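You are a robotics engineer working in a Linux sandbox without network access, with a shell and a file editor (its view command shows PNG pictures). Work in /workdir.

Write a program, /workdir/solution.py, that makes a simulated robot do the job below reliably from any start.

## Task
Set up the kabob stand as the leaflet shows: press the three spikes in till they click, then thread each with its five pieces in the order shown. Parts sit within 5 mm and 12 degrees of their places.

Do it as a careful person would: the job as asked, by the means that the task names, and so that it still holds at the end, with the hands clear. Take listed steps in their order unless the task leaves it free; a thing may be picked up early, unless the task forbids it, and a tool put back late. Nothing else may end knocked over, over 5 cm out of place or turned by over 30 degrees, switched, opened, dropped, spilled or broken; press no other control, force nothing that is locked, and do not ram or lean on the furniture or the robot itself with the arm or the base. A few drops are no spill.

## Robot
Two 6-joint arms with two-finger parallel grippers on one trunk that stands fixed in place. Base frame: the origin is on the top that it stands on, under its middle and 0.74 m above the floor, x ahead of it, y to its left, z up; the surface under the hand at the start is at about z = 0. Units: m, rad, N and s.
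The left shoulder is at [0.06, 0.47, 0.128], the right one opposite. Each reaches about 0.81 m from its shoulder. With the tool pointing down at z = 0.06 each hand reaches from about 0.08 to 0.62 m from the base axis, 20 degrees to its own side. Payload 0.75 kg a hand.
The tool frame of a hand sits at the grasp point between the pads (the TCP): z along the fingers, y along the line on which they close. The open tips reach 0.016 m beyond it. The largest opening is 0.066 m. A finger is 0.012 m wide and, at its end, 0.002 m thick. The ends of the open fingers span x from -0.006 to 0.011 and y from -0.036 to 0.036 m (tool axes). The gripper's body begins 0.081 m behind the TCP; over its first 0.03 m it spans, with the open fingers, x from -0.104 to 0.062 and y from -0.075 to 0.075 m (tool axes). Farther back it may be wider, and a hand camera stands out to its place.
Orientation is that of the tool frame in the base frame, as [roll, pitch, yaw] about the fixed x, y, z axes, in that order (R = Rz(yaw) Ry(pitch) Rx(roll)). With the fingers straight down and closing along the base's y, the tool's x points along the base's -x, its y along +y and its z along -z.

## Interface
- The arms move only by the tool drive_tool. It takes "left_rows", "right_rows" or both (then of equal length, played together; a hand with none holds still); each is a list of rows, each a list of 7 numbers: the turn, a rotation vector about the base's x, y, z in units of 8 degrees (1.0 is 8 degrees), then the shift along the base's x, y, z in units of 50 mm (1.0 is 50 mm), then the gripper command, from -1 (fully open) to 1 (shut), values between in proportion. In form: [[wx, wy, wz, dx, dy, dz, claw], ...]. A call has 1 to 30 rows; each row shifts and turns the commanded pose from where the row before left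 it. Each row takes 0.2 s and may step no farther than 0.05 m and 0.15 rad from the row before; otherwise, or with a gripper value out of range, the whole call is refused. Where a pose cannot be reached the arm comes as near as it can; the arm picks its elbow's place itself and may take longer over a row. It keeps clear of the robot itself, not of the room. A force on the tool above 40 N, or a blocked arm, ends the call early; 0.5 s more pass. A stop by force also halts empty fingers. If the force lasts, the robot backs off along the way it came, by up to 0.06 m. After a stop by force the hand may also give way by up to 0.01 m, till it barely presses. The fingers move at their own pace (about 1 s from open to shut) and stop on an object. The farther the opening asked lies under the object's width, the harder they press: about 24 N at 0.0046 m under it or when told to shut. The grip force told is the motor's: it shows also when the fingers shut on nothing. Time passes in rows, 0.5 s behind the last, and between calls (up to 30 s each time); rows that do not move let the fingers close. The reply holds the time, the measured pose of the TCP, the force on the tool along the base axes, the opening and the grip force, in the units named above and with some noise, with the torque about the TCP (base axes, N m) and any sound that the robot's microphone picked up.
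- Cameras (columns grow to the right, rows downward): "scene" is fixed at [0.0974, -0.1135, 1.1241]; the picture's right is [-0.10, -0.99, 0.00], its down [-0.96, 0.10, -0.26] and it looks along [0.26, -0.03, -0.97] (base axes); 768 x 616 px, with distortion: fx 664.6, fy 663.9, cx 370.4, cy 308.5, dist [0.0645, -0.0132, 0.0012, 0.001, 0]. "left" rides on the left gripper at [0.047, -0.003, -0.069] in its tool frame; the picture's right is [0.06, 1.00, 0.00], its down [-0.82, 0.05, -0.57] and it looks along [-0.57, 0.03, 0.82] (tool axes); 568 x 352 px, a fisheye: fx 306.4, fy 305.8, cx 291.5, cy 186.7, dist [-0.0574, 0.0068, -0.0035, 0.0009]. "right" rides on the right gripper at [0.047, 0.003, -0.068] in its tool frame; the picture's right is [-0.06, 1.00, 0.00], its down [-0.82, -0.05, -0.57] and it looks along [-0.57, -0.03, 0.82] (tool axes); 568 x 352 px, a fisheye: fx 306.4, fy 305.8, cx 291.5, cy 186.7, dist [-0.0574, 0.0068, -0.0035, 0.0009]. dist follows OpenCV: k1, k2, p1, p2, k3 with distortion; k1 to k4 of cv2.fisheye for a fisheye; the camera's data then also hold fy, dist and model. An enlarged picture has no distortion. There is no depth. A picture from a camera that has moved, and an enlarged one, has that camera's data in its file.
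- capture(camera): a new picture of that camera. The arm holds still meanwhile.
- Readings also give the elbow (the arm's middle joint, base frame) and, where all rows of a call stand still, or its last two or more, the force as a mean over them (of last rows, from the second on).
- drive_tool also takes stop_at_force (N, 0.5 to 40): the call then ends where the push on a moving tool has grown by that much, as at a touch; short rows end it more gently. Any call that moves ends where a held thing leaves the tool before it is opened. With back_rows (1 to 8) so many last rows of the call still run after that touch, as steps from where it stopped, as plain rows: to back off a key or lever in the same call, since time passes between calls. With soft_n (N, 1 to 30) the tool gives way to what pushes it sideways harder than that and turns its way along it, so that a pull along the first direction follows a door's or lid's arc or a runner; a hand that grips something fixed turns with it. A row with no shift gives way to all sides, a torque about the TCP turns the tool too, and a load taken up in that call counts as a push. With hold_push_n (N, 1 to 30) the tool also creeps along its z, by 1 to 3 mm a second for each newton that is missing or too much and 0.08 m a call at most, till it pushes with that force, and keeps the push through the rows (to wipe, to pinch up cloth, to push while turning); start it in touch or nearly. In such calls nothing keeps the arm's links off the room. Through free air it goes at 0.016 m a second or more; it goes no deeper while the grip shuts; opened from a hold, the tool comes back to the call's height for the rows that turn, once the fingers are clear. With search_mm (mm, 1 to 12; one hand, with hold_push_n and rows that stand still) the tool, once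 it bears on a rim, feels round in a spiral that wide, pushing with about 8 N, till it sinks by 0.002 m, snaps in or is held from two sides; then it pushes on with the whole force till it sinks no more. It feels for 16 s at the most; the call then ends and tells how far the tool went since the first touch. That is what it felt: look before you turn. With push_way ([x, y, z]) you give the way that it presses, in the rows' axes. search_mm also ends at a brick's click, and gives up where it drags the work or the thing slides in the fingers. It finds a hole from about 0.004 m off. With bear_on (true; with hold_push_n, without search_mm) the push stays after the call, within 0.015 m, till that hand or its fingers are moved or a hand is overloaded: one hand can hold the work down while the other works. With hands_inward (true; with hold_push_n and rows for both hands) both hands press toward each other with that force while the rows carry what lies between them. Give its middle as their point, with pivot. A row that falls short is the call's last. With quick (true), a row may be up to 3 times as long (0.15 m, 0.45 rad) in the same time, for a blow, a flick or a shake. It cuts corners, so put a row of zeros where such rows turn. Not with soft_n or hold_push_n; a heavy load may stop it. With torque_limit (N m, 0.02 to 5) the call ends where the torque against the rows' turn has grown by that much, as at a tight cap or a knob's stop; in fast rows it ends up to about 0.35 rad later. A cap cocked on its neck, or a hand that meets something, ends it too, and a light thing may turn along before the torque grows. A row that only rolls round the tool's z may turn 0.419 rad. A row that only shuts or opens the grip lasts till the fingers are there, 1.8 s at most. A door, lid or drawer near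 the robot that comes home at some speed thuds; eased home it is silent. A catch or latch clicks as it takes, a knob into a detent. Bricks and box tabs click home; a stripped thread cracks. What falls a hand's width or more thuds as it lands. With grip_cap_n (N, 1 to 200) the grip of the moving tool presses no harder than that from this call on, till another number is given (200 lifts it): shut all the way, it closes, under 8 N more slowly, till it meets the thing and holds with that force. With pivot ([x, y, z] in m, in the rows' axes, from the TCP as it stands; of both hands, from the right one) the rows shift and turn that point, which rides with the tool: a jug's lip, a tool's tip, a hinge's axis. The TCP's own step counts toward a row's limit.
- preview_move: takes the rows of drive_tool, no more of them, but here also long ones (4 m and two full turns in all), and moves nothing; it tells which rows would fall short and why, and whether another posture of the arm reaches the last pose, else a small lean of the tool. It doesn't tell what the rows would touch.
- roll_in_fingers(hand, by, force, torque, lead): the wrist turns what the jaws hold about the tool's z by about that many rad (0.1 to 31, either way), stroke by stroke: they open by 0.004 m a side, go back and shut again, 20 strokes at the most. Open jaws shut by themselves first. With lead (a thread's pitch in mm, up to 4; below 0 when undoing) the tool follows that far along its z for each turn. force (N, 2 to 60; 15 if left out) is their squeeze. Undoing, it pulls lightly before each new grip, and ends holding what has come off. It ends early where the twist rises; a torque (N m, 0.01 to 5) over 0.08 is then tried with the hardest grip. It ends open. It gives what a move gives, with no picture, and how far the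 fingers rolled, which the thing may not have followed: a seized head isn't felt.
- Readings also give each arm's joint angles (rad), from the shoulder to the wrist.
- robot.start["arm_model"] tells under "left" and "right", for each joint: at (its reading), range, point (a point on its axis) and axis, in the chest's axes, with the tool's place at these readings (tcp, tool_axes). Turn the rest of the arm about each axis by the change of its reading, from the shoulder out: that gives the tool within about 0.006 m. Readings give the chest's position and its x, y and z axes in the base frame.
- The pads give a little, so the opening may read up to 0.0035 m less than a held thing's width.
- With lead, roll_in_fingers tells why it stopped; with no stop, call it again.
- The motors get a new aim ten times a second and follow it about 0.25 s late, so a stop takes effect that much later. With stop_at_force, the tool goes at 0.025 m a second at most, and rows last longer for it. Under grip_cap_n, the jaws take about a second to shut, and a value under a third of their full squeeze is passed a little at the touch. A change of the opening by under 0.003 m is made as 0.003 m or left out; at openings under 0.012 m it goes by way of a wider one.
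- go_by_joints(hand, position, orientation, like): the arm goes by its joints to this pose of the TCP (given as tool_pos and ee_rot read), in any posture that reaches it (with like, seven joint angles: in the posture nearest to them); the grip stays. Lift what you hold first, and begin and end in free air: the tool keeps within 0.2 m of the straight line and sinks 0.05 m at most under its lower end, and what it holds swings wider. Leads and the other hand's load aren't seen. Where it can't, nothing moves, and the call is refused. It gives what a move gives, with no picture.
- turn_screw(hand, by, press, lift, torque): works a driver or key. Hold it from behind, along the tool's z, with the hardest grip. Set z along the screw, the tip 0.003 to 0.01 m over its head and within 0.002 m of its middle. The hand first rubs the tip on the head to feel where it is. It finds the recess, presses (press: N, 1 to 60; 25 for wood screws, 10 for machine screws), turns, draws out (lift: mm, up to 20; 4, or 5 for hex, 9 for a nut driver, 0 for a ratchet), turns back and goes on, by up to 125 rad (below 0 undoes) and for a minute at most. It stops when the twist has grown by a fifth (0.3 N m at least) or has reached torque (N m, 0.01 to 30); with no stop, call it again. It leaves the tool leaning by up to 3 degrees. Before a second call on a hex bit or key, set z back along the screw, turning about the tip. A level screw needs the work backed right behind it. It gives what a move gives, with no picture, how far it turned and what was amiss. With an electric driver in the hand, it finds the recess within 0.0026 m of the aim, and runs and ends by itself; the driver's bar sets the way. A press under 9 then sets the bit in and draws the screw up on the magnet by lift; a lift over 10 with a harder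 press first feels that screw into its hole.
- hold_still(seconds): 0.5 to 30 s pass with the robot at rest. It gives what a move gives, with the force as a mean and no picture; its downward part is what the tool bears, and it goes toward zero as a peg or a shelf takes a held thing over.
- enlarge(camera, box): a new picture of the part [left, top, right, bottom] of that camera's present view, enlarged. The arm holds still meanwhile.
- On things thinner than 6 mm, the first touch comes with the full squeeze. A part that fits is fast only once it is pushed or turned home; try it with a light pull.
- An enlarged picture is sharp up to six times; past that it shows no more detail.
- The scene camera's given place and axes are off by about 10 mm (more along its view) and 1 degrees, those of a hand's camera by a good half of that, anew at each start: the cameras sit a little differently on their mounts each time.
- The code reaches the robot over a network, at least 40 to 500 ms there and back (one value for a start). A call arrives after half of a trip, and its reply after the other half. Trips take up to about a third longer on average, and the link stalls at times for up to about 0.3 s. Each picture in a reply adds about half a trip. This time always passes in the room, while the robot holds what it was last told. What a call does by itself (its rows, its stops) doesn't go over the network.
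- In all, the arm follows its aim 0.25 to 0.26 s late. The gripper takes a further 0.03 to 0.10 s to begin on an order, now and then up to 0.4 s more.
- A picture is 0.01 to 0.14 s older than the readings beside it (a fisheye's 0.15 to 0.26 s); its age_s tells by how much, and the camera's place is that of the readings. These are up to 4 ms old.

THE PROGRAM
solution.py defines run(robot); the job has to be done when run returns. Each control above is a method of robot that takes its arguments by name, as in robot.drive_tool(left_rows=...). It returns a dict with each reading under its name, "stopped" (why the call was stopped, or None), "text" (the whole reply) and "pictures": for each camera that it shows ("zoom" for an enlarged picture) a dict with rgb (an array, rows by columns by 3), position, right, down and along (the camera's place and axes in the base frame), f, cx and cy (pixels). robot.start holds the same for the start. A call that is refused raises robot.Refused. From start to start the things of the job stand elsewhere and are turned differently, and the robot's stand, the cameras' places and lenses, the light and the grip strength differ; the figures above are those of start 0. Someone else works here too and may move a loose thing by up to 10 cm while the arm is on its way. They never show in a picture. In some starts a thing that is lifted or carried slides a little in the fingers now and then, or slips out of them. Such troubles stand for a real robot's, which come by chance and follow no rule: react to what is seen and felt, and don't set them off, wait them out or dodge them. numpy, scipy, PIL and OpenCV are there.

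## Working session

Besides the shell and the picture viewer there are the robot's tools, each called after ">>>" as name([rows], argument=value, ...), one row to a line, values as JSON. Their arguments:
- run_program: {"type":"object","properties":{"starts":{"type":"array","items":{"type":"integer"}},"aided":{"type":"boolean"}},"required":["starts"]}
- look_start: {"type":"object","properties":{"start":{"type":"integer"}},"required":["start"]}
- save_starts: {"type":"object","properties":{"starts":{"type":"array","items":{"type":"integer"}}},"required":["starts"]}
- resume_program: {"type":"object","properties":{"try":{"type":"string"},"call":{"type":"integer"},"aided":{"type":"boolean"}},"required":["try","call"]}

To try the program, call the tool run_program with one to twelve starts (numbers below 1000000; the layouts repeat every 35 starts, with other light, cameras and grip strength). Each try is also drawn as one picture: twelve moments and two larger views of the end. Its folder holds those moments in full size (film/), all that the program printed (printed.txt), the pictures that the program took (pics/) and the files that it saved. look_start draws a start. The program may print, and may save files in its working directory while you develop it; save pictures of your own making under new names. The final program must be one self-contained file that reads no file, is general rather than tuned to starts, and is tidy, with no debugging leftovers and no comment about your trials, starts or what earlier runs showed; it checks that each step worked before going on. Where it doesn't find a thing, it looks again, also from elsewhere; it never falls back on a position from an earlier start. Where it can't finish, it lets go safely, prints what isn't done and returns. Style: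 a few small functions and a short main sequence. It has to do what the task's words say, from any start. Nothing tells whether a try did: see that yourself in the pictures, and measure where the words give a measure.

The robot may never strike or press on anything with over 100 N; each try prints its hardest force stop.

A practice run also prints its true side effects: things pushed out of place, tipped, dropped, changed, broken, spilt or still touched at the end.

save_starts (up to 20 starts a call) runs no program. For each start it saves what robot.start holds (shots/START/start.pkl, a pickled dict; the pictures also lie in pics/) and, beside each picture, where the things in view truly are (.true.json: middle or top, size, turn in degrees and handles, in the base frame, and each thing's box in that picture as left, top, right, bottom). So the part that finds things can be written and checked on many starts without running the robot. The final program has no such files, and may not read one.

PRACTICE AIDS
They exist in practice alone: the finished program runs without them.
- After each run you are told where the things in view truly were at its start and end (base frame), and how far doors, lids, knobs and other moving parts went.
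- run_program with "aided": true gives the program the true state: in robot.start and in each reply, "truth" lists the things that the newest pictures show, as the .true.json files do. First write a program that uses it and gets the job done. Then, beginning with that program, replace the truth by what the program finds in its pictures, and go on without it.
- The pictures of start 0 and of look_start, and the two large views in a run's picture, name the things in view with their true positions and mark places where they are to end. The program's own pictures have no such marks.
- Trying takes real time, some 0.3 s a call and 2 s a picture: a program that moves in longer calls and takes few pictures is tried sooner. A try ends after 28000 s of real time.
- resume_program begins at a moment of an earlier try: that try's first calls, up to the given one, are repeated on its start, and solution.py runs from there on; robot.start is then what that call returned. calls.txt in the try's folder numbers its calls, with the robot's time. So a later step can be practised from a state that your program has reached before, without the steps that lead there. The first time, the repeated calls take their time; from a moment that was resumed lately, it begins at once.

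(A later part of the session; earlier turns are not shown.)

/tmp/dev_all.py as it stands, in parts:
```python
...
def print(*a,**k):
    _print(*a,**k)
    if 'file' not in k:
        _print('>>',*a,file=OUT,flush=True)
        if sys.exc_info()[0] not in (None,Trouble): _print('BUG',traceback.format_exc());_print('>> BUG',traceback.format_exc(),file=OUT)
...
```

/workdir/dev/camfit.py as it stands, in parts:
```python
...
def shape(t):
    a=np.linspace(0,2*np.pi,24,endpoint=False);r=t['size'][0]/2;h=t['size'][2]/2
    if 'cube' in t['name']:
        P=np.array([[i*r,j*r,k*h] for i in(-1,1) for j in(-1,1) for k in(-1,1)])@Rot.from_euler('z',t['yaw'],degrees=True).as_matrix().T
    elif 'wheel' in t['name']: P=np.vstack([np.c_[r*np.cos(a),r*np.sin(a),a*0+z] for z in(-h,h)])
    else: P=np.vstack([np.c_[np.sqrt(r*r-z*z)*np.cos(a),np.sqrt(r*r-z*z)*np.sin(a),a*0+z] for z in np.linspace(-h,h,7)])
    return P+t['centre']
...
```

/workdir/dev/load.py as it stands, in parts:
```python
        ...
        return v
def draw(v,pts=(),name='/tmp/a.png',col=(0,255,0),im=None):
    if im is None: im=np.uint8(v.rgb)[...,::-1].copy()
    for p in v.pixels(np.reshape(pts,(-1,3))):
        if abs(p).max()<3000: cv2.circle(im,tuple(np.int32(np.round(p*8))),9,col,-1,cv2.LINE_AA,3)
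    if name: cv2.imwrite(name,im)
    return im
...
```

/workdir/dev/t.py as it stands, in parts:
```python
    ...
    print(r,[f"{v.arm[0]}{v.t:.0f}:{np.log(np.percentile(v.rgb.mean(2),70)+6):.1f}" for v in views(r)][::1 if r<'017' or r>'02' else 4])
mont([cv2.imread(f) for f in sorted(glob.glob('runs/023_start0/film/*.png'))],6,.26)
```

>>> run_program(starts=[1281,1285,1287,1289,1294,1260,1265,1268,1278,1272])

```text
start 1281: the program ran to its end; ended at 2859 s after 2098 calls; force stops 0; side effects: none; picture: runs/044_start1281/film.png
truly, at the start (base frame, m): iron drip pan middle [0.398, 0.144, 0.013], turned -92.0 degrees; zucchini wheel middle [0.488, -0.063, 0.014], turned -97.0 degrees; beef meatball middle [0.588, 0.582, 0.016], turned 156.0 degrees; red onion wheel middle [0.255, 0.039, 0.009], turned 58.0 degrees; paneer cube middle [0.494, 0.336, 0.013], turned 14.0 degrees; yellow tomato middle [0.417, -0.305, 0.015], turned 32.0 degrees; red onion wheel middle [0.39, -0.135, 0.013], turned -88.0 degrees; paneer cube middle [0.479, 0.666, 0.013], turned -74.0 degrees; yellow tomato middle [0.134, -0.237, 0.015], turned 32.0 degrees; zucchini wheel middle [0.428, -0.045, 0.014], turned -101.0 degrees; beef meatball middle [0.42, 0.495, 0.028], turned -88.0 degrees; zucchini wheel middle [0.287, -0.226, 0.014], turned 128.0 degrees; beef meatball middle [0.257, 0.597, 0.028], turned -128.0 degrees; red onion wheel middle [0.671, -0.128, 0.009], turned 54.0 degrees; paneer cube middle [0.289, 0.658, 0.013], turned 118.0 degrees; yellow tomato middle [0.491, -0.121, 0.019], turned 75.0 degrees
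truly, at the end (base frame, m): iron drip pan middle [0.398, 0.144, 0.013], turned -92.0 degrees; zucchini wheel middle [0.398, 0.144, 0.11], turned -70.0 degrees; beef meatball middle [0.401, 0.223, 0.065], turned 118.0 degrees; red onion wheel middle [0.398, 0.143, 0.038], turned 66.0 degrees; paneer cube middle [0.395, 0.064, 0.111], turned 87.0 degrees; yellow tomato middle [0.395, 0.063, 0.138], turned 37.0 degrees; red onion wheel middle [0.395, 0.064, 0.09], turned -99.0 degrees; paneer cube middle [0.401, 0.224, 0.111], turned -92.0 degrees; yellow tomato middle [0.398, 0.144, 0.085], turned 98.0 degrees; zucchini wheel middle [0.401, 0.224, 0.039], turned -124.0 degrees; beef meatball middle [0.396, 0.064, 0.065], turned -69.0 degrees; zucchini wheel middle [0.395, 0.064, 0.039], turned 116.0 degrees; beef meatball middle [0.399, 0.144, 0.136], turned -159.0 degrees; red onion wheel middle [0.401, 0.224, 0.09], turned 116.0 degrees; paneer cube middle [0.398, 0.144, 0.058], turned 89.0 degrees; yellow tomato middle [0.4, 0.224, 0.138], turned -174.0 degrees
the left arm was stopped on its way: stopped in row 6 (left hand): the held thing left the tool; the commanded pose is now the measured one
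the meatball is not on its spike; looking again
the meatball is not on its spike; looking again
done: three spikes clicked in, five pieces seen seated on each

start 1285: the program ran to its end; ended at 1950 s after 1386 calls; force stops 0; side effects: none; picture: runs/044_start1285/film.png
truly, at the start (base frame, m): iron drip pan middle [0.374, 0.08, 0.013], turned -90.0 degrees; zucchini wheel middle [0.488, -0.163, 0.014], turned -97.0 degrees; beef meatball middle [0.324, 0.487, 0.028], turned 155.0 degrees; red onion wheel middle [0.26, 0.137, 0.009], turned 62.0 degrees; paneer cube middle [0.414, 0.245, 0.013], turned -47.0 degrees; yellow tomato middle [0.49, -0.017, 0.015], turned 103.0 degrees; red onion wheel middle [0.39, -0.235, 0.013], turned -88.0 degrees; paneer cube middle [0.315, 0.554, 0.013], turned 10.0 degrees; yellow tomato middle [0.493, -0.076, 0.015], turned 80.0 degrees; zucchini wheel middle [0.466, -0.235, 0.014], turned -111.0 degrees; beef meatball middle [0.42, 0.395, 0.028], turned -88.0 degrees; zucchini wheel middle [0.125, -0.157, 0.01], turned 137.0 degrees; beef meatball middle [0.357, 0.318, 0.028], turned 115.0 degrees; red onion wheel middle [0.689, -0.168, 0.009], turned 100.0 degrees; paneer cube middle [0.502, 0.129, 0.013], turned -95.0 degrees; yellow tomato middle [0.225, 0.007, 0.015], turned 36.0 degrees
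truly, at the end (base frame, m): iron drip pan middle [0.373, 0.081, 0.013], turned -90.0 degrees; zucchini wheel middle [0.373, 0.081, 0.11], turned -88.0 degrees; beef meatball middle [0.374, 0.161, 0.065], turned 41.0 degrees; red onion wheel middle [0.373, 0.162, 0.09], turned 27.0 degrees; paneer cube middle [0.373, 0.082, 0.058], turned 0.0 degrees; yellow tomato middle [0.372, 0.082, 0.085], turned 172.0 degrees; red onion wheel middle [0.373, 0.001, 0.09], turned -128.0 degrees; paneer cube middle [0.374, 0.161, 0.111], turned -180.0 degrees; yellow tomato middle [0.373, 0.001, 0.138], turned 107.0 degrees; zucchini wheel middle [0.373, 0.002, 0.039], turned -149.0 degrees; beef meatball middle [0.374, 0.081, 0.136], turned -74.0 degrees; zucchini wheel middle [0.373, 0.161, 0.039], turned -132.0 degrees; beef meatball middle [0.372, 0.002, 0.065], turned -175.0 degrees; red onion wheel middle [0.373, 0.081, 0.038], turned -158.0 degrees; paneer cube middle [0.372, 0.002, 0.111], turned 1.0 degrees; yellow tomato middle [0.373, 0.162, 0.138], turned 19.0 degrees
done: three spikes clicked in, five pieces seen seated on each

start 1287: the program ran to its end; ended at 2512 s after 1564 calls; force stops 0; side effects: none; picture: runs/044_start1287/film.png
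truly, at the start (base frame, m): iron drip pan middle [0.397, -0.035, 0.013], turned -112.0 degrees; zucchini wheel middle [0.488, -0.263, 0.014], turned -97.0 degrees; beef meatball middle [0.208, 0.215, 0.016], turned 160.0 degrees; red onion wheel middle [0.173, -0.149, 0.009], turned 20.0 degrees; paneer cube middle [0.329, 0.304, 0.025], turned -21.0 degrees; yellow tomato middle [0.147, -0.256, 0.015], turned 178.0 degrees; red onion wheel middle [0.39, -0.335, 0.013], turned -88.0 degrees; paneer cube middle [0.225, 0.12, 0.013], turned 18.0 degrees; yellow tomato middle [0.395, -0.528, 0.015], turned -83.0 degrees; zucchini wheel middle [0.411, -0.398, 0.014], turned -159.0 degrees; beef meatball middle [0.42, 0.333, 0.028], turned -89.0 degrees; zucchini wheel middle [0.604, -0.299, 0.01], turned -85.0 degrees; beef meatball middle [0.313, 0.225, 0.028], turned -142.0 degrees; red onion wheel middle [0.412, -0.254, 0.013], turned -173.0 degrees; paneer cube middle [0.425, 0.41, 0.025], turned 117.0 degrees; yellow tomato middle [0.216, -0.466, 0.015], turned 54.0 degrees
truly, at the end (base frame, m): iron drip pan middle [0.397, -0.035, 0.013], turned -112.0 degrees; zucchini wheel middle [0.426, 0.039, 0.039], turned -79.0 degrees; beef meatball middle [0.367, -0.11, 0.065], turned 168.0 degrees; red onion wheel middle [0.427, 0.039, 0.09], turned 70.0 degrees; paneer cube middle [0.396, -0.035, 0.058], turned 68.0 degrees; yellow tomato middle [0.426, 0.039, 0.138], turned 117.0 degrees; red onion wheel middle [0.366, -0.11, 0.09], turned -109.0 degrees; paneer cube middle [0.367, -0.109, 0.111], turned -22.0 degrees; yellow tomato middle [0.366, -0.11, 0.138], turned 35.0 degrees; zucchini wheel middle [0.366, -0.11, 0.039], turned 151.0 degrees; beef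 meatball middle [0.426, 0.039, 0.065], turned -76.0 degrees; zucchini wheel middle [0.397, -0.035, 0.11], turned -116.0 degrees; beef meatball middle [0.396, -0.035, 0.136], turned -102.0 degrees; red onion wheel middle [0.396, -0.035, 0.038], turned 102.0 degrees; paneer cube middle [0.427, 0.039, 0.111], turned 162.0 degrees; yellow tomato middle [0.397, -0.036, 0.085], turned -145.0 degrees
the zucchini has left its place in the hand
the zucchini has left its place in the hand
the meatball has moved
a meatball is not where it was seen; looking again
done: three spikes clicked in, five pieces seen seated on each

start 1289: the program ran to its end; ended at 2021 s after 1467 calls; force stops 0; side effects: none; picture: runs/044_start1289/film.png
truly, at the start (base frame, m): iron drip pan middle [0.376, -0.169, 0.013], turned -90.0 degrees; zucchini wheel middle [0.488, -0.413, 0.014], turned -97.0 degrees; beef meatball middle [0.219, 0.164, 0.028], turned -47.0 degrees; red onion wheel middle [0.314, -0.464, 0.013], turned 95.0 degrees; paneer cube middle [0.244, 0.024, 0.025], turned -124.0 degrees; yellow tomato middle [0.161, -0.313, 0.015], turned -138.0 degrees; red onion wheel middle [0.39, -0.485, 0.013], turned -88.0 degrees; paneer cube middle [0.337, -0.021, 0.015], turned 166.0 degrees; yellow tomato middle [0.439, -0.648, 0.015], turned 26.0 degrees; zucchini wheel middle [0.597, -0.4, 0.01], turned 104.0 degrees; beef meatball middle [0.379, 0.114, 0.028], turned -94.0 degrees; zucchini wheel middle [0.707, -0.429, 0.01], turned 161.0 degrees; beef meatball middle [0.492, 0.308, 0.016], turned 70.0 degrees; red onion wheel middle [0.475, -0.558, 0.013], turned -162.0 degrees; paneer cube middle [0.274, -0.152, 0.013], turned 100.0 degrees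; yellow tomato middle [0.509, -0.618, 0.015], turned -88.0 degrees
truly, at the end (base frame, m): iron drip pan middle [0.376, -0.169, 0.013], turned -90.0 degrees; zucchini wheel middle [0.376, -0.168, 0.11], turned -56.0 degrees; beef meatball middle [0.377, -0.168, 0.136], turned -54.0 degrees; red onion wheel middle [0.376, -0.089, 0.09], turned 145.0 degrees; paneer cube middle [0.376, -0.248, 0.111], turned 89.0 degrees; yellow tomato middle [0.376, -0.089, 0.138], turned 141.0 degrees; red onion wheel middle [0.376, -0.168, 0.038], turned -60.0 degrees; paneer cube middle [0.376, -0.168, 0.058], turned 91.0 degrees; yellow tomato middle [0.376, -0.249, 0.138], turned 109.0 degrees; zucchini wheel middle [0.376, -0.088, 0.039], turned 41.0 degrees; beef meatball middle [0.377, -0.248, 0.065], turned -101.0 degrees; zucchini wheel middle [0.376, -0.248, 0.039], turned -153.0 degrees; beef meatball middle [0.376, -0.089, 0.065], turned 54.0 degrees; red onion wheel middle [0.376, -0.248, 0.09], turned -60.0 degrees; paneer cube middle [0.376, -0.088, 0.111], turned 89.0 degrees; yellow tomato middle [0.377, -0.169, 0.085], turned 35.0 degrees
a paneer is not where it was seen; looking again
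done: three spikes clicked in, five pieces seen seated on each

start 1294: the program ran to its end; ended at 1917 s after 1623 calls; force stops 0; side effects: none; picture: runs/044_start1294/film.png
truly, at the start (base frame, m): iron drip pan middle [0.373, -0.159, 0.013], turned -91.0 degrees; zucchini wheel middle [0.488, -0.413, 0.014], turned -97.0 degrees; beef meatball middle [0.225, 0.018, 0.016], turned 65.0 degrees; red onion wheel middle [0.222, -0.325, 0.009], turned -66.0 degrees; paneer cube middle [0.394, 0.247, 0.019], turned 164.0 degrees; yellow tomato middle [0.462, -0.338, 0.015], turned 74.0 degrees; red onion wheel middle [0.39, -0.485, 0.013], turned -88.0 degrees; paneer cube middle [0.212, 0.187, 0.015], turned 164.0 degrees; yellow tomato middle [0.427, -0.396, 0.019], turned -105.0 degrees; zucchini wheel middle [0.283, -0.41, 0.014], turned 117.0 degrees; beef meatball middle [0.416, 0.116, 0.028], turned -87.0 degrees; zucchini wheel middle [0.587, -0.556, 0.01], turned -121.0 degrees; beef meatball middle [0.336, 0.287, 0.016], turned 3.0 degrees; red onion wheel middle [0.372, -0.653, 0.009], turned 131.0 degrees; paneer cube middle [0.247, -0.218, 0.013], turned -108.0 degrees; yellow tomato middle [0.334, -0.555, 0.019], turned 4.0 degrees
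truly, at the end (base frame, m): iron drip pan middle [0.373, -0.159, 0.013], turned -91.0 degrees; zucchini wheel middle [0.373, -0.158, 0.11], turned -98.0 degrees; beef meatball middle [0.372, -0.238, 0.065], turned 124.0 degrees; red onion wheel middle [0.373, -0.078, 0.09], turned -98.0 degrees; paneer cube middle [0.374, -0.078, 0.111], turned 0.0 degrees; yellow tomato middle [0.373, -0.079, 0.138], turned 75.0 degrees; red onion wheel middle [0.373, -0.158, 0.038], turned -57.0 degrees; paneer cube middle [0.372, -0.158, 0.058], turned -1.0 degrees; yellow tomato middle [0.372, -0.158, 0.085], turned 36.0 degrees; zucchini wheel middle [0.373, -0.079, 0.039], turned 166.0 degrees; beef meatball middle [0.373, -0.159, 0.136], turned -57.0 degrees; zucchini wheel middle [0.372, -0.239, 0.039], turned -59.0 degrees; beef meatball middle [0.374, -0.079, 0.065], turned 9.0 degrees; red onion wheel middle [0.371, -0.239, 0.09], turned -119.0 degrees; paneer cube middle [0.371, -0.239, 0.111], turned 179.0 degrees; yellow tomato middle [0.371, -0.239, 0.138], turned 79.0 degrees
the fingers do not get down beside the meatball
the meatball does not go onto its spike
the meatball is not on its spike; looking again
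done: three spikes clicked in, five pieces seen seated on each

start 1260: the program ran to its end; ended at 1831 s after 1564 calls; force stops 0; side effects: none; picture: runs/044_start1260/film.png
truly, at the start (base frame, m): iron drip pan middle [0.347, -0.149, 0.013], turned -97.0 degrees; zucchini wheel middle [0.488, -0.413, 0.014], turned -97.0 degrees; beef meatball middle [0.32, 0.169, 0.028], turned -10.0 degrees; red onion wheel middle [0.525, -0.223, 0.009], turned 171.0 degrees; paneer cube middle [0.345, 0.253, 0.025], turned 145.0 degrees; yellow tomato middle [0.159, -0.189, 0.015], turned 128.0 degrees; red onion wheel middle [0.39, -0.485, 0.013], turned -88.0 degrees; paneer cube middle [0.4, 0.292, 0.013], turned 75.0 degrees; yellow tomato middle [0.583, -0.567, 0.015], turned 136.0 degrees; zucchini wheel middle [0.506, -0.328, 0.01], turned -60.0 degrees; beef meatball middle [0.42, 0.145, 0.028], turned -88.0 degrees; zucchini wheel middle [0.175, -0.271, 0.01], turned 61.0 degrees; beef meatball middle [0.48, 0.013, 0.018], turned -67.0 degrees; red onion wheel middle [0.14, -0.35, 0.009], turned -71.0 degrees; paneer cube middle [0.354, 0.043, 0.025], turned 138.0 degrees; yellow tomato middle [0.489, -0.532, 0.019], turned 109.0 degrees
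truly, at the end (base frame, m): iron drip pan middle [0.347, -0.149, 0.013], turned -97.0 degrees; zucchini wheel middle [0.337, -0.229, 0.039], turned -84.0 degrees; beef meatball middle [0.357, -0.07, 0.065], turned 23.0 degrees; red onion wheel middle [0.347, -0.149, 0.038], turned 168.0 degrees; paneer cube middle [0.338, -0.228, 0.111], turned 83.0 degrees; yellow tomato middle [0.356, -0.07, 0.138], turned 59.0 degrees; red onion wheel middle [0.338, -0.228, 0.09], turned -70.0 degrees; paneer cube middle [0.357, -0.069, 0.111], turned -92.0 degrees; yellow tomato middle [0.338, -0.229, 0.138], turned -139.0 degrees; zucchini wheel middle [0.347, -0.149, 0.11], turned -60.0 degrees; beef meatball middle [0.347, -0.149, 0.136], turned -154.0 degrees; zucchini wheel middle [0.356, -0.07, 0.039], turned -55.0 degrees; beef meatball middle [0.338, -0.228, 0.065], turned -87.0 degrees; red onion wheel middle [0.357, -0.07, 0.09], turned -138.0 degrees; paneer cube middle [0.348, -0.15, 0.058], turned -7.0 degrees; yellow tomato middle [0.347, -0.149, 0.085], turned 151.0 degrees
the paneer does not go onto its spike
the paneer is not on its spike; looking again
done: three spikes clicked in, five pieces seen seated on each

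start 1265: the program ran to its end; ended at 1991 s after 1552 calls; force stops 0; side effects: none; picture: runs/044_start1265/film.png
truly, at the start (base frame, m): iron drip pan middle [0.314, -0.066, 0.013], turned -92.0 degrees; zucchini wheel middle [0.438, -0.313, 0.014], turned -97.0 degrees; beef meatball middle [0.398, 0.107, 0.016], turned 75.0 degrees; red onion wheel middle [0.149, -0.114, 0.009], turned 50.0 degrees; paneer cube middle [0.537, 0.245, 0.013], turned 61.0 degrees; yellow tomato middle [0.444, -0.54, 0.015], turned -176.0 degrees; red onion wheel middle [0.34, -0.385, 0.013], turned -88.0 degrees; paneer cube middle [0.206, 0.196, 0.025], turned 60.0 degrees; yellow tomato middle [0.608, -0.414, 0.015], turned 148.0 degrees; zucchini wheel middle [0.441, -0.151, 0.01], turned -82.0 degrees; beef meatball middle [0.37, 0.245, 0.028], turned -88.0 degrees; zucchini wheel middle [0.257, -0.35, 0.014], turned -72.0 degrees; beef meatball middle [0.128, 0.343, 0.017], turned -9.0 degrees; red onion wheel middle [0.286, -0.456, 0.013], turned -50.0 degrees; paneer cube middle [0.338, 0.314, 0.025], turned 91.0 degrees; yellow tomato middle [0.182, -0.236, 0.015], turned 96.0 degrees
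truly, at the end (base frame, m): iron drip pan middle [0.314, -0.066, 0.013], turned -92.0 degrees; zucchini wheel middle [0.313, -0.066, 0.11], turned -100.0 degrees; beef meatball middle [0.311, -0.146, 0.065], turned 30.0 degrees; red onion wheel middle [0.317, 0.015, 0.09], turned 60.0 degrees; paneer cube middle [0.31, -0.146, 0.111], turned -3.0 degrees; yellow tomato middle [0.311, -0.146, 0.138], turned -34.0 degrees; red onion wheel middle [0.314, -0.066, 0.038], turned -70.0 degrees; paneer cube middle [0.314, -0.066, 0.058], turned -7.0 degrees; yellow tomato middle [0.313, -0.066, 0.085], turned 109.0 degrees; zucchini wheel middle [0.316, 0.014, 0.039], turned -134.0 degrees; beef meatball middle [0.317, 0.015, 0.065], turned -104.0 degrees; zucchini wheel middle [0.31, -0.146, 0.039], turned -123.0 degrees; beef meatball middle [0.313, -0.065, 0.136], turned 0.0 degrees; red onion wheel middle [0.31, -0.146, 0.09], turned 39.0 degrees; paneer cube middle [0.317, 0.014, 0.111], turned 89.0 degrees; yellow tomato middle [0.316, 0.014, 0.138], turned 24.0 degrees
the zucchini has moved
done: three spikes clicked in, five pieces seen seated on each

start 1268: the program ran to its end; ended at 1802 s after 1576 calls; force stops 0; side effects: none; picture: runs/044_start1268/film.png
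truly, at the start (base frame, m): iron drip pan middle [0.324, -0.17, 0.013], turned -90.0 degrees; zucchini wheel middle [0.427, -0.402, 0.014], turned -94.0 degrees; beef meatball middle [0.45, -0.018, 0.018], turned 104.0 degrees; red onion wheel middle [0.466, -0.257, 0.009], turned -171.0 degrees; paneer cube middle [0.174, 0.218, 0.018], turned 59.0 degrees; yellow tomato middle [0.328, -0.612, 0.015], turned 175.0 degrees; red onion wheel middle [0.332, -0.478, 0.013], turned -85.0 degrees; paneer cube middle [0.333, 0.252, 0.019], turned -68.0 degrees; yellow tomato middle [0.27, -0.577, 0.019], turned -59.0 degrees; zucchini wheel middle [0.506, -0.574, 0.01], turned -20.0 degrees; beef meatball middle [0.359, 0.119, 0.028], turned -91.0 degrees; zucchini wheel middle [0.096, -0.184, 0.01], turned -154.0 degrees; beef meatball middle [0.192, -0.061, 0.016], turned 102.0 degrees; red onion wheel middle [0.339, -0.417, 0.013], turned 155.0 degrees; paneer cube middle [0.223, 0.286, 0.013], turned 174.0 degrees; yellow tomato middle [0.424, -0.637, 0.015], turned 87.0 degrees
truly, at the end (base frame, m): iron drip pan middle [0.324, -0.17, 0.013], turned -90.0 degrees; zucchini wheel middle [0.323, -0.17, 0.11], turned -92.0 degrees; beef meatball middle [0.324, -0.17, 0.136], turned 83.0 degrees; red onion wheel middle [0.323, -0.09, 0.09], turned -110.0 degrees; paneer cube middle [0.324, -0.169, 0.058], turned -90.0 degrees; yellow tomato middle [0.324, -0.169, 0.085], turned -114.0 degrees; red onion wheel middle [0.323, -0.25, 0.09], turned -50.0 degrees; paneer cube middle [0.324, -0.25, 0.111], turned 179.0 degrees; yellow tomato middle [0.324, -0.091, 0.138], turned -96.0 degrees; zucchini wheel middle [0.324, -0.25, 0.039], turned 28.0 degrees; beef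 meatball middle [0.324, -0.09, 0.065], turned -100.0 degrees; zucchini wheel middle [0.324, -0.09, 0.039], turned -128.0 degrees; beef meatball middle [0.324, -0.249, 0.065], turned 119.0 degrees; red onion wheel middle [0.324, -0.169, 0.038], turned 67.0 degrees; paneer cube middle [0.324, -0.09, 0.111], turned 180.0 degrees; yellow tomato middle [0.324, -0.251, 0.138], turned -131.0 degrees
the zucchini has left its place in the hand
the fingers do not get down beside the tomato
the fingers do not get down beside the tomato
the tomato has left its place in the hand
done: three spikes clicked in, five pieces seen seated on each

start 1278: the program ran to its end; ended at 1872 s after 1395 calls; force stops 0; side effects: none; picture: runs/044_start1278/film.png
truly, at the start (base frame, m): iron drip pan middle [0.306, 0.017, 0.013], turned -92.0 degrees; zucchini wheel middle [0.438, -0.213, 0.014], turned -97.0 degrees; beef meatball middle [0.548, 0.317, 0.016], turned -65.0 degrees; red onion wheel middle [0.348, -0.213, 0.013], turned -97.0 degrees; paneer cube middle [0.338, 0.227, 0.018], turned 121.0 degrees; yellow tomato middle [0.137, -0.061, 0.015], turned -29.0 degrees; red onion wheel middle [0.34, -0.285, 0.013], turned -88.0 degrees; paneer cube middle [0.543, 0.38, 0.013], turned 48.0 degrees; yellow tomato middle [0.105, -0.343, 0.015], turned 44.0 degrees; zucchini wheel middle [0.418, -0.319, 0.014], turned -103.0 degrees; beef meatball middle [0.335, 0.363, 0.028], turned -92.0 degrees; zucchini wheel middle [0.451, -0.11, 0.01], turned 92.0 degrees; beef meatball middle [0.459, 0.172, 0.016], turned -82.0 degrees; red onion wheel middle [0.223, -0.297, 0.013], turned 57.0 degrees; paneer cube middle [0.463, 0.119, 0.013], turned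 -11.0 degrees; yellow tomato middle [0.526, -0.3, 0.015], turned -72.0 degrees
truly, at the end (base frame, m): iron drip pan middle [0.306, 0.017, 0.013], turned -92.0 degrees; zucchini wheel middle [0.306, 0.017, 0.11], turned -99.0 degrees; beef meatball middle [0.306, 0.018, 0.136], turned -85.0 degrees; red onion wheel middle [0.308, 0.098, 0.09], turned -89.0 degrees; paneer cube middle [0.305, 0.018, 0.058], turned 178.0 degrees; yellow tomato middle [0.309, 0.098, 0.138], turned -16.0 degrees; red onion wheel middle [0.306, 0.017, 0.038], turned -149.0 degrees; paneer cube middle [0.308, 0.097, 0.111], turned -1.0 degrees; yellow tomato middle [0.303, -0.063, 0.138], turned 10.0 degrees; zucchini wheel middle [0.303, -0.063, 0.039], turned -147.0 degrees; beef meatball middle [0.309, 0.097, 0.065], turned -68.0 degrees; zucchini wheel middle [0.308, 0.097, 0.039], turned 125.0 degrees; beef meatball middle [0.304, -0.063, 0.065], turned -83.0 degrees; red onion wheel middle [0.303, -0.062, 0.09], turned 135.0 degrees; paneer cube middle [0.303, -0.062, 0.111], turned -91.0 degrees; yellow tomato middle [0.305, 0.018, 0.085], turned -66.0 degrees
done: three spikes clicked in, five pieces seen seated on each

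start 1272: the program ran to its end; ended at 1770 s after 1491 calls; force stops 0; side effects: none; picture: runs/044_start1272/film.png
truly, at the start (base frame, m): iron drip pan middle [0.329, -0.172, 0.013], turned -89.0 degrees; zucchini wheel middle [0.438, -0.413, 0.014], turned -97.0 degrees; beef meatball middle [0.278, 0.002, 0.016], turned 23.0 degrees; red onion wheel middle [0.451, -0.292, 0.009], turned 84.0 degrees; paneer cube middle [0.202, 0.153, 0.025], turned 60.0 degrees; yellow tomato middle [0.535, -0.56, 0.015], turned 33.0 degrees; red onion wheel middle [0.34, -0.485, 0.013], turned -88.0 degrees; paneer cube middle [0.289, 0.202, 0.025], turned -172.0 degrees; yellow tomato middle [0.106, -0.632, 0.015], turned 167.0 degrees; zucchini wheel middle [0.455, -0.213, 0.01], turned -138.0 degrees; beef meatball middle [0.366, 0.154, 0.028], turned -87.0 degrees; zucchini wheel middle [0.604, -0.47, 0.01], turned -81.0 degrees; beef meatball middle [0.36, 0.221, 0.028], turned 66.0 degrees; red onion wheel middle [0.154, -0.343, 0.009], turned -15.0 degrees; paneer cube middle [0.247, 0.309, 0.013], turned 109.0 degrees; yellow tomato middle [0.178, -0.222, 0.015], turned 149.0 degrees
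truly, at the end (base frame, m): iron drip pan middle [0.266, -0.213, 0.013], turned -93.0 degrees; zucchini wheel middle [0.266, -0.214, 0.11], turned -10.0 degrees; beef meatball middle [0.262, -0.294, 0.065], turned -8.0 degrees; red onion wheel middle [0.266, -0.213, 0.038], turned 21.0 degrees; paneer cube middle [0.262, -0.293, 0.111], turned 88.0 degrees; yellow tomato middle [0.265, -0.214, 0.085], turned 69.0 degrees; red onion wheel middle [0.262, -0.294, 0.09], turned 13.0 degrees; paneer cube middle [0.266, -0.213, 0.058], turned 89.0 degrees; yellow tomato middle [0.262, -0.293, 0.138], turned 75.0 degrees; zucchini wheel middle [0.269, -0.134, 0.039], turned 156.0 degrees; beef meatball middle [0.266, -0.213, 0.136], turned -87.0 degrees; zucchini wheel middle [0.262, -0.293, 0.039], turned -45.0 degrees; beef meatball middle [0.27, -0.134, 0.065], turned 84.0 degrees; red onion wheel middle [0.27, -0.134, 0.09], turned -100.0 degrees; paneer cube middle [0.269, -0.133, 0.111], turned 89.0 degrees; yellow tomato middle [0.27, -0.134, 0.138], turned -152.0 degrees
a socket is not where it was seen; looking again
the fingers do not get down beside the onion
done: three spikes clicked in, five pieces seen seated on each
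```

View /workdir/runs/044_start1272/film.png

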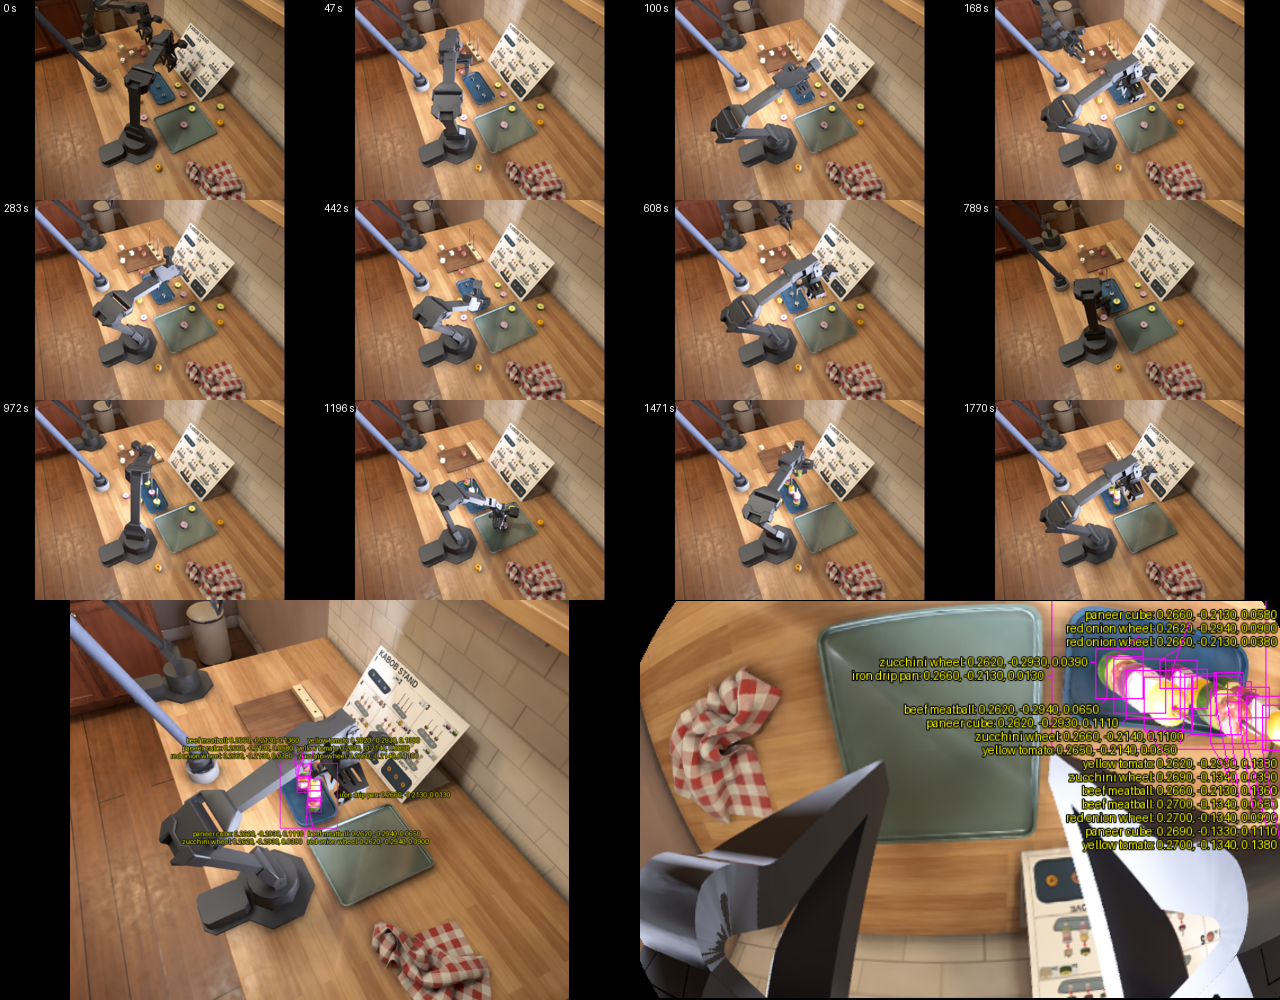

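```bash
cd /workdir && ls runs/044_start1272 runs/044_start1272/film && md5sum solution.py
```

```text
runs/044_start1272:
calls.txt
film
film.png
pics
printed.txt
solution.py

runs/044_start1272/film:
00_0s.png
01_47s.png
02_100s.png
03_168s.png
04_283s.png
05_442s.png
06_608s.png
07_789s.png
08_972s.png
09_1196s.png
10_1471s.png
11_1770s.png
64480cfb6ecf03f5a8948cfe2abed471  solution.py
```

```bash
cd /workdir && python3 - <<'P'
import cv2,numpy as np,glob
fs=sorted(glob.glob('runs/044_start1272/film/*.png'))
row=[cv2.resize(cv2.imread(f),(520,416)) for f in fs[3:6]]
cv2.imwrite('/tmp/a.png',np.hstack(row))
out=[]
for r in sorted(glob.glob('runs/044_start*')):
    im=cv2.imread(sorted(glob.glob(r+'/film/*.png'))[-1]);h,w=im.shape[:2]
    im=cv2.resize(im[int(.05*h):int(.65*h),int(.15*w):int(.75*w)],(390,312));cv2.putText(im,r[-4:],(5,20),0,.7,(0,255,255),2);out.append(im)
out+= [out[0]*0]*2
cv2.imwrite('/tmp/b.png',np.vstack([np.hstack(out[i:i+4]) for i in (0,4,8)]))
P
ls runs/044_start1272/pics | head -3; ls runs/044_start1272/pics | wc -l; awk '$2>150 && $2<300 && /enlarge/ {printf "%s ", $2}' runs/044_start1272/calls.txt
```

```text
000_left.json
000_left.png
000_right.json
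464
150.9 156.7 158.0 161.0 162.3 169.0 170.3 173.8 175.1 181.6 182.9 192.5 198.0 201.0 204.1 208.3 211.4 215.9 218.9 224.7 230.2 233.1 236.1 240.3 243.3 247.8 250.9 270.0 279.0 292.3 
```

View /tmp/a.png

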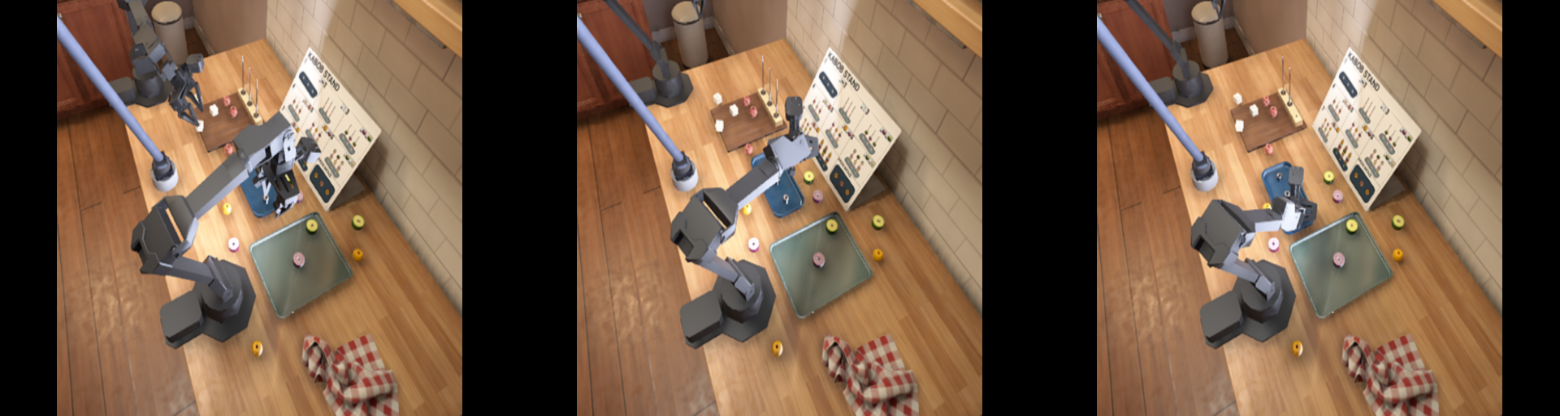

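View /tmp/b.png

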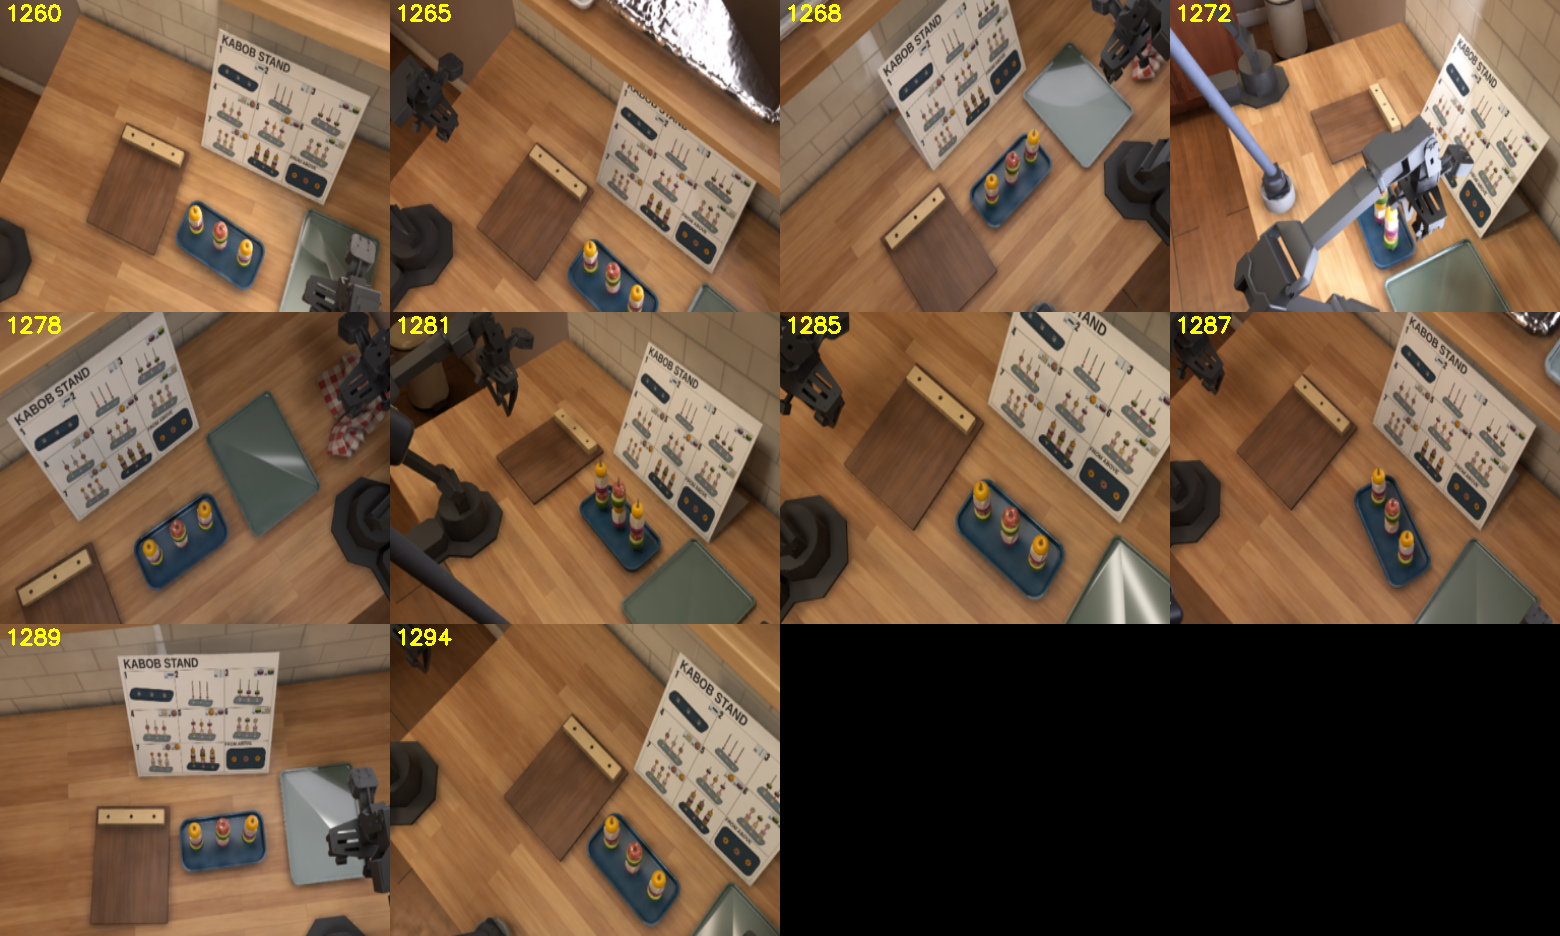

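```bash
cd /workdir && cat > dev/thumbs.py <<'P'
import sys,glob,cv2,numpy as np,json
run,t0,t1,cols,size=sys.argv[1],float(sys.argv[2]),float(sys.argv[3]),int(sys.argv[4]),int(sys.argv[5])
T=[float(l.split()[1]) for l in open(f'runs/{run}/calls.txt') if 'enlarge' in l]
F=sorted(glob.glob(f'runs/{run}/pics/*zoom.png'),key=lambda f:int(f.split('/')[-1].split('_')[0]))
out=[]
for t,f in zip(T,F):
    if t0<=t<=t1:
        im=cv2.imread(f);s=min(size/im.shape[1],.75*size/im.shape[0]);im=cv2.resize(im,None,fx=s,fy=s,interpolation=cv2.INTER_AREA)
        c=np.zeros((int(.75*size)+1,size+1,3),np.uint8);c[:im.shape[0],:im.shape[1]]=im;cv2.putText(c,str(int(t)),(2,12),0,.4,(0,255,255),1);out.append(c)
out+=[out[0]*0]*(-len(out)%cols)
cv2.imwrite(sys.argv[6],np.vstack([np.hstack(out[i:i+cols]) for i in range(0,len(out),cols)]));print(len(T),len(F),len(out))
P
python3 dev/thumbs.py 044_start1272 268 385 7 220 /tmp/a.png; python3 dev/thumbs.py 044_start1287 560 1250 13 122 /tmp/b.png
```

```text
229 229 21
245 245 52
```

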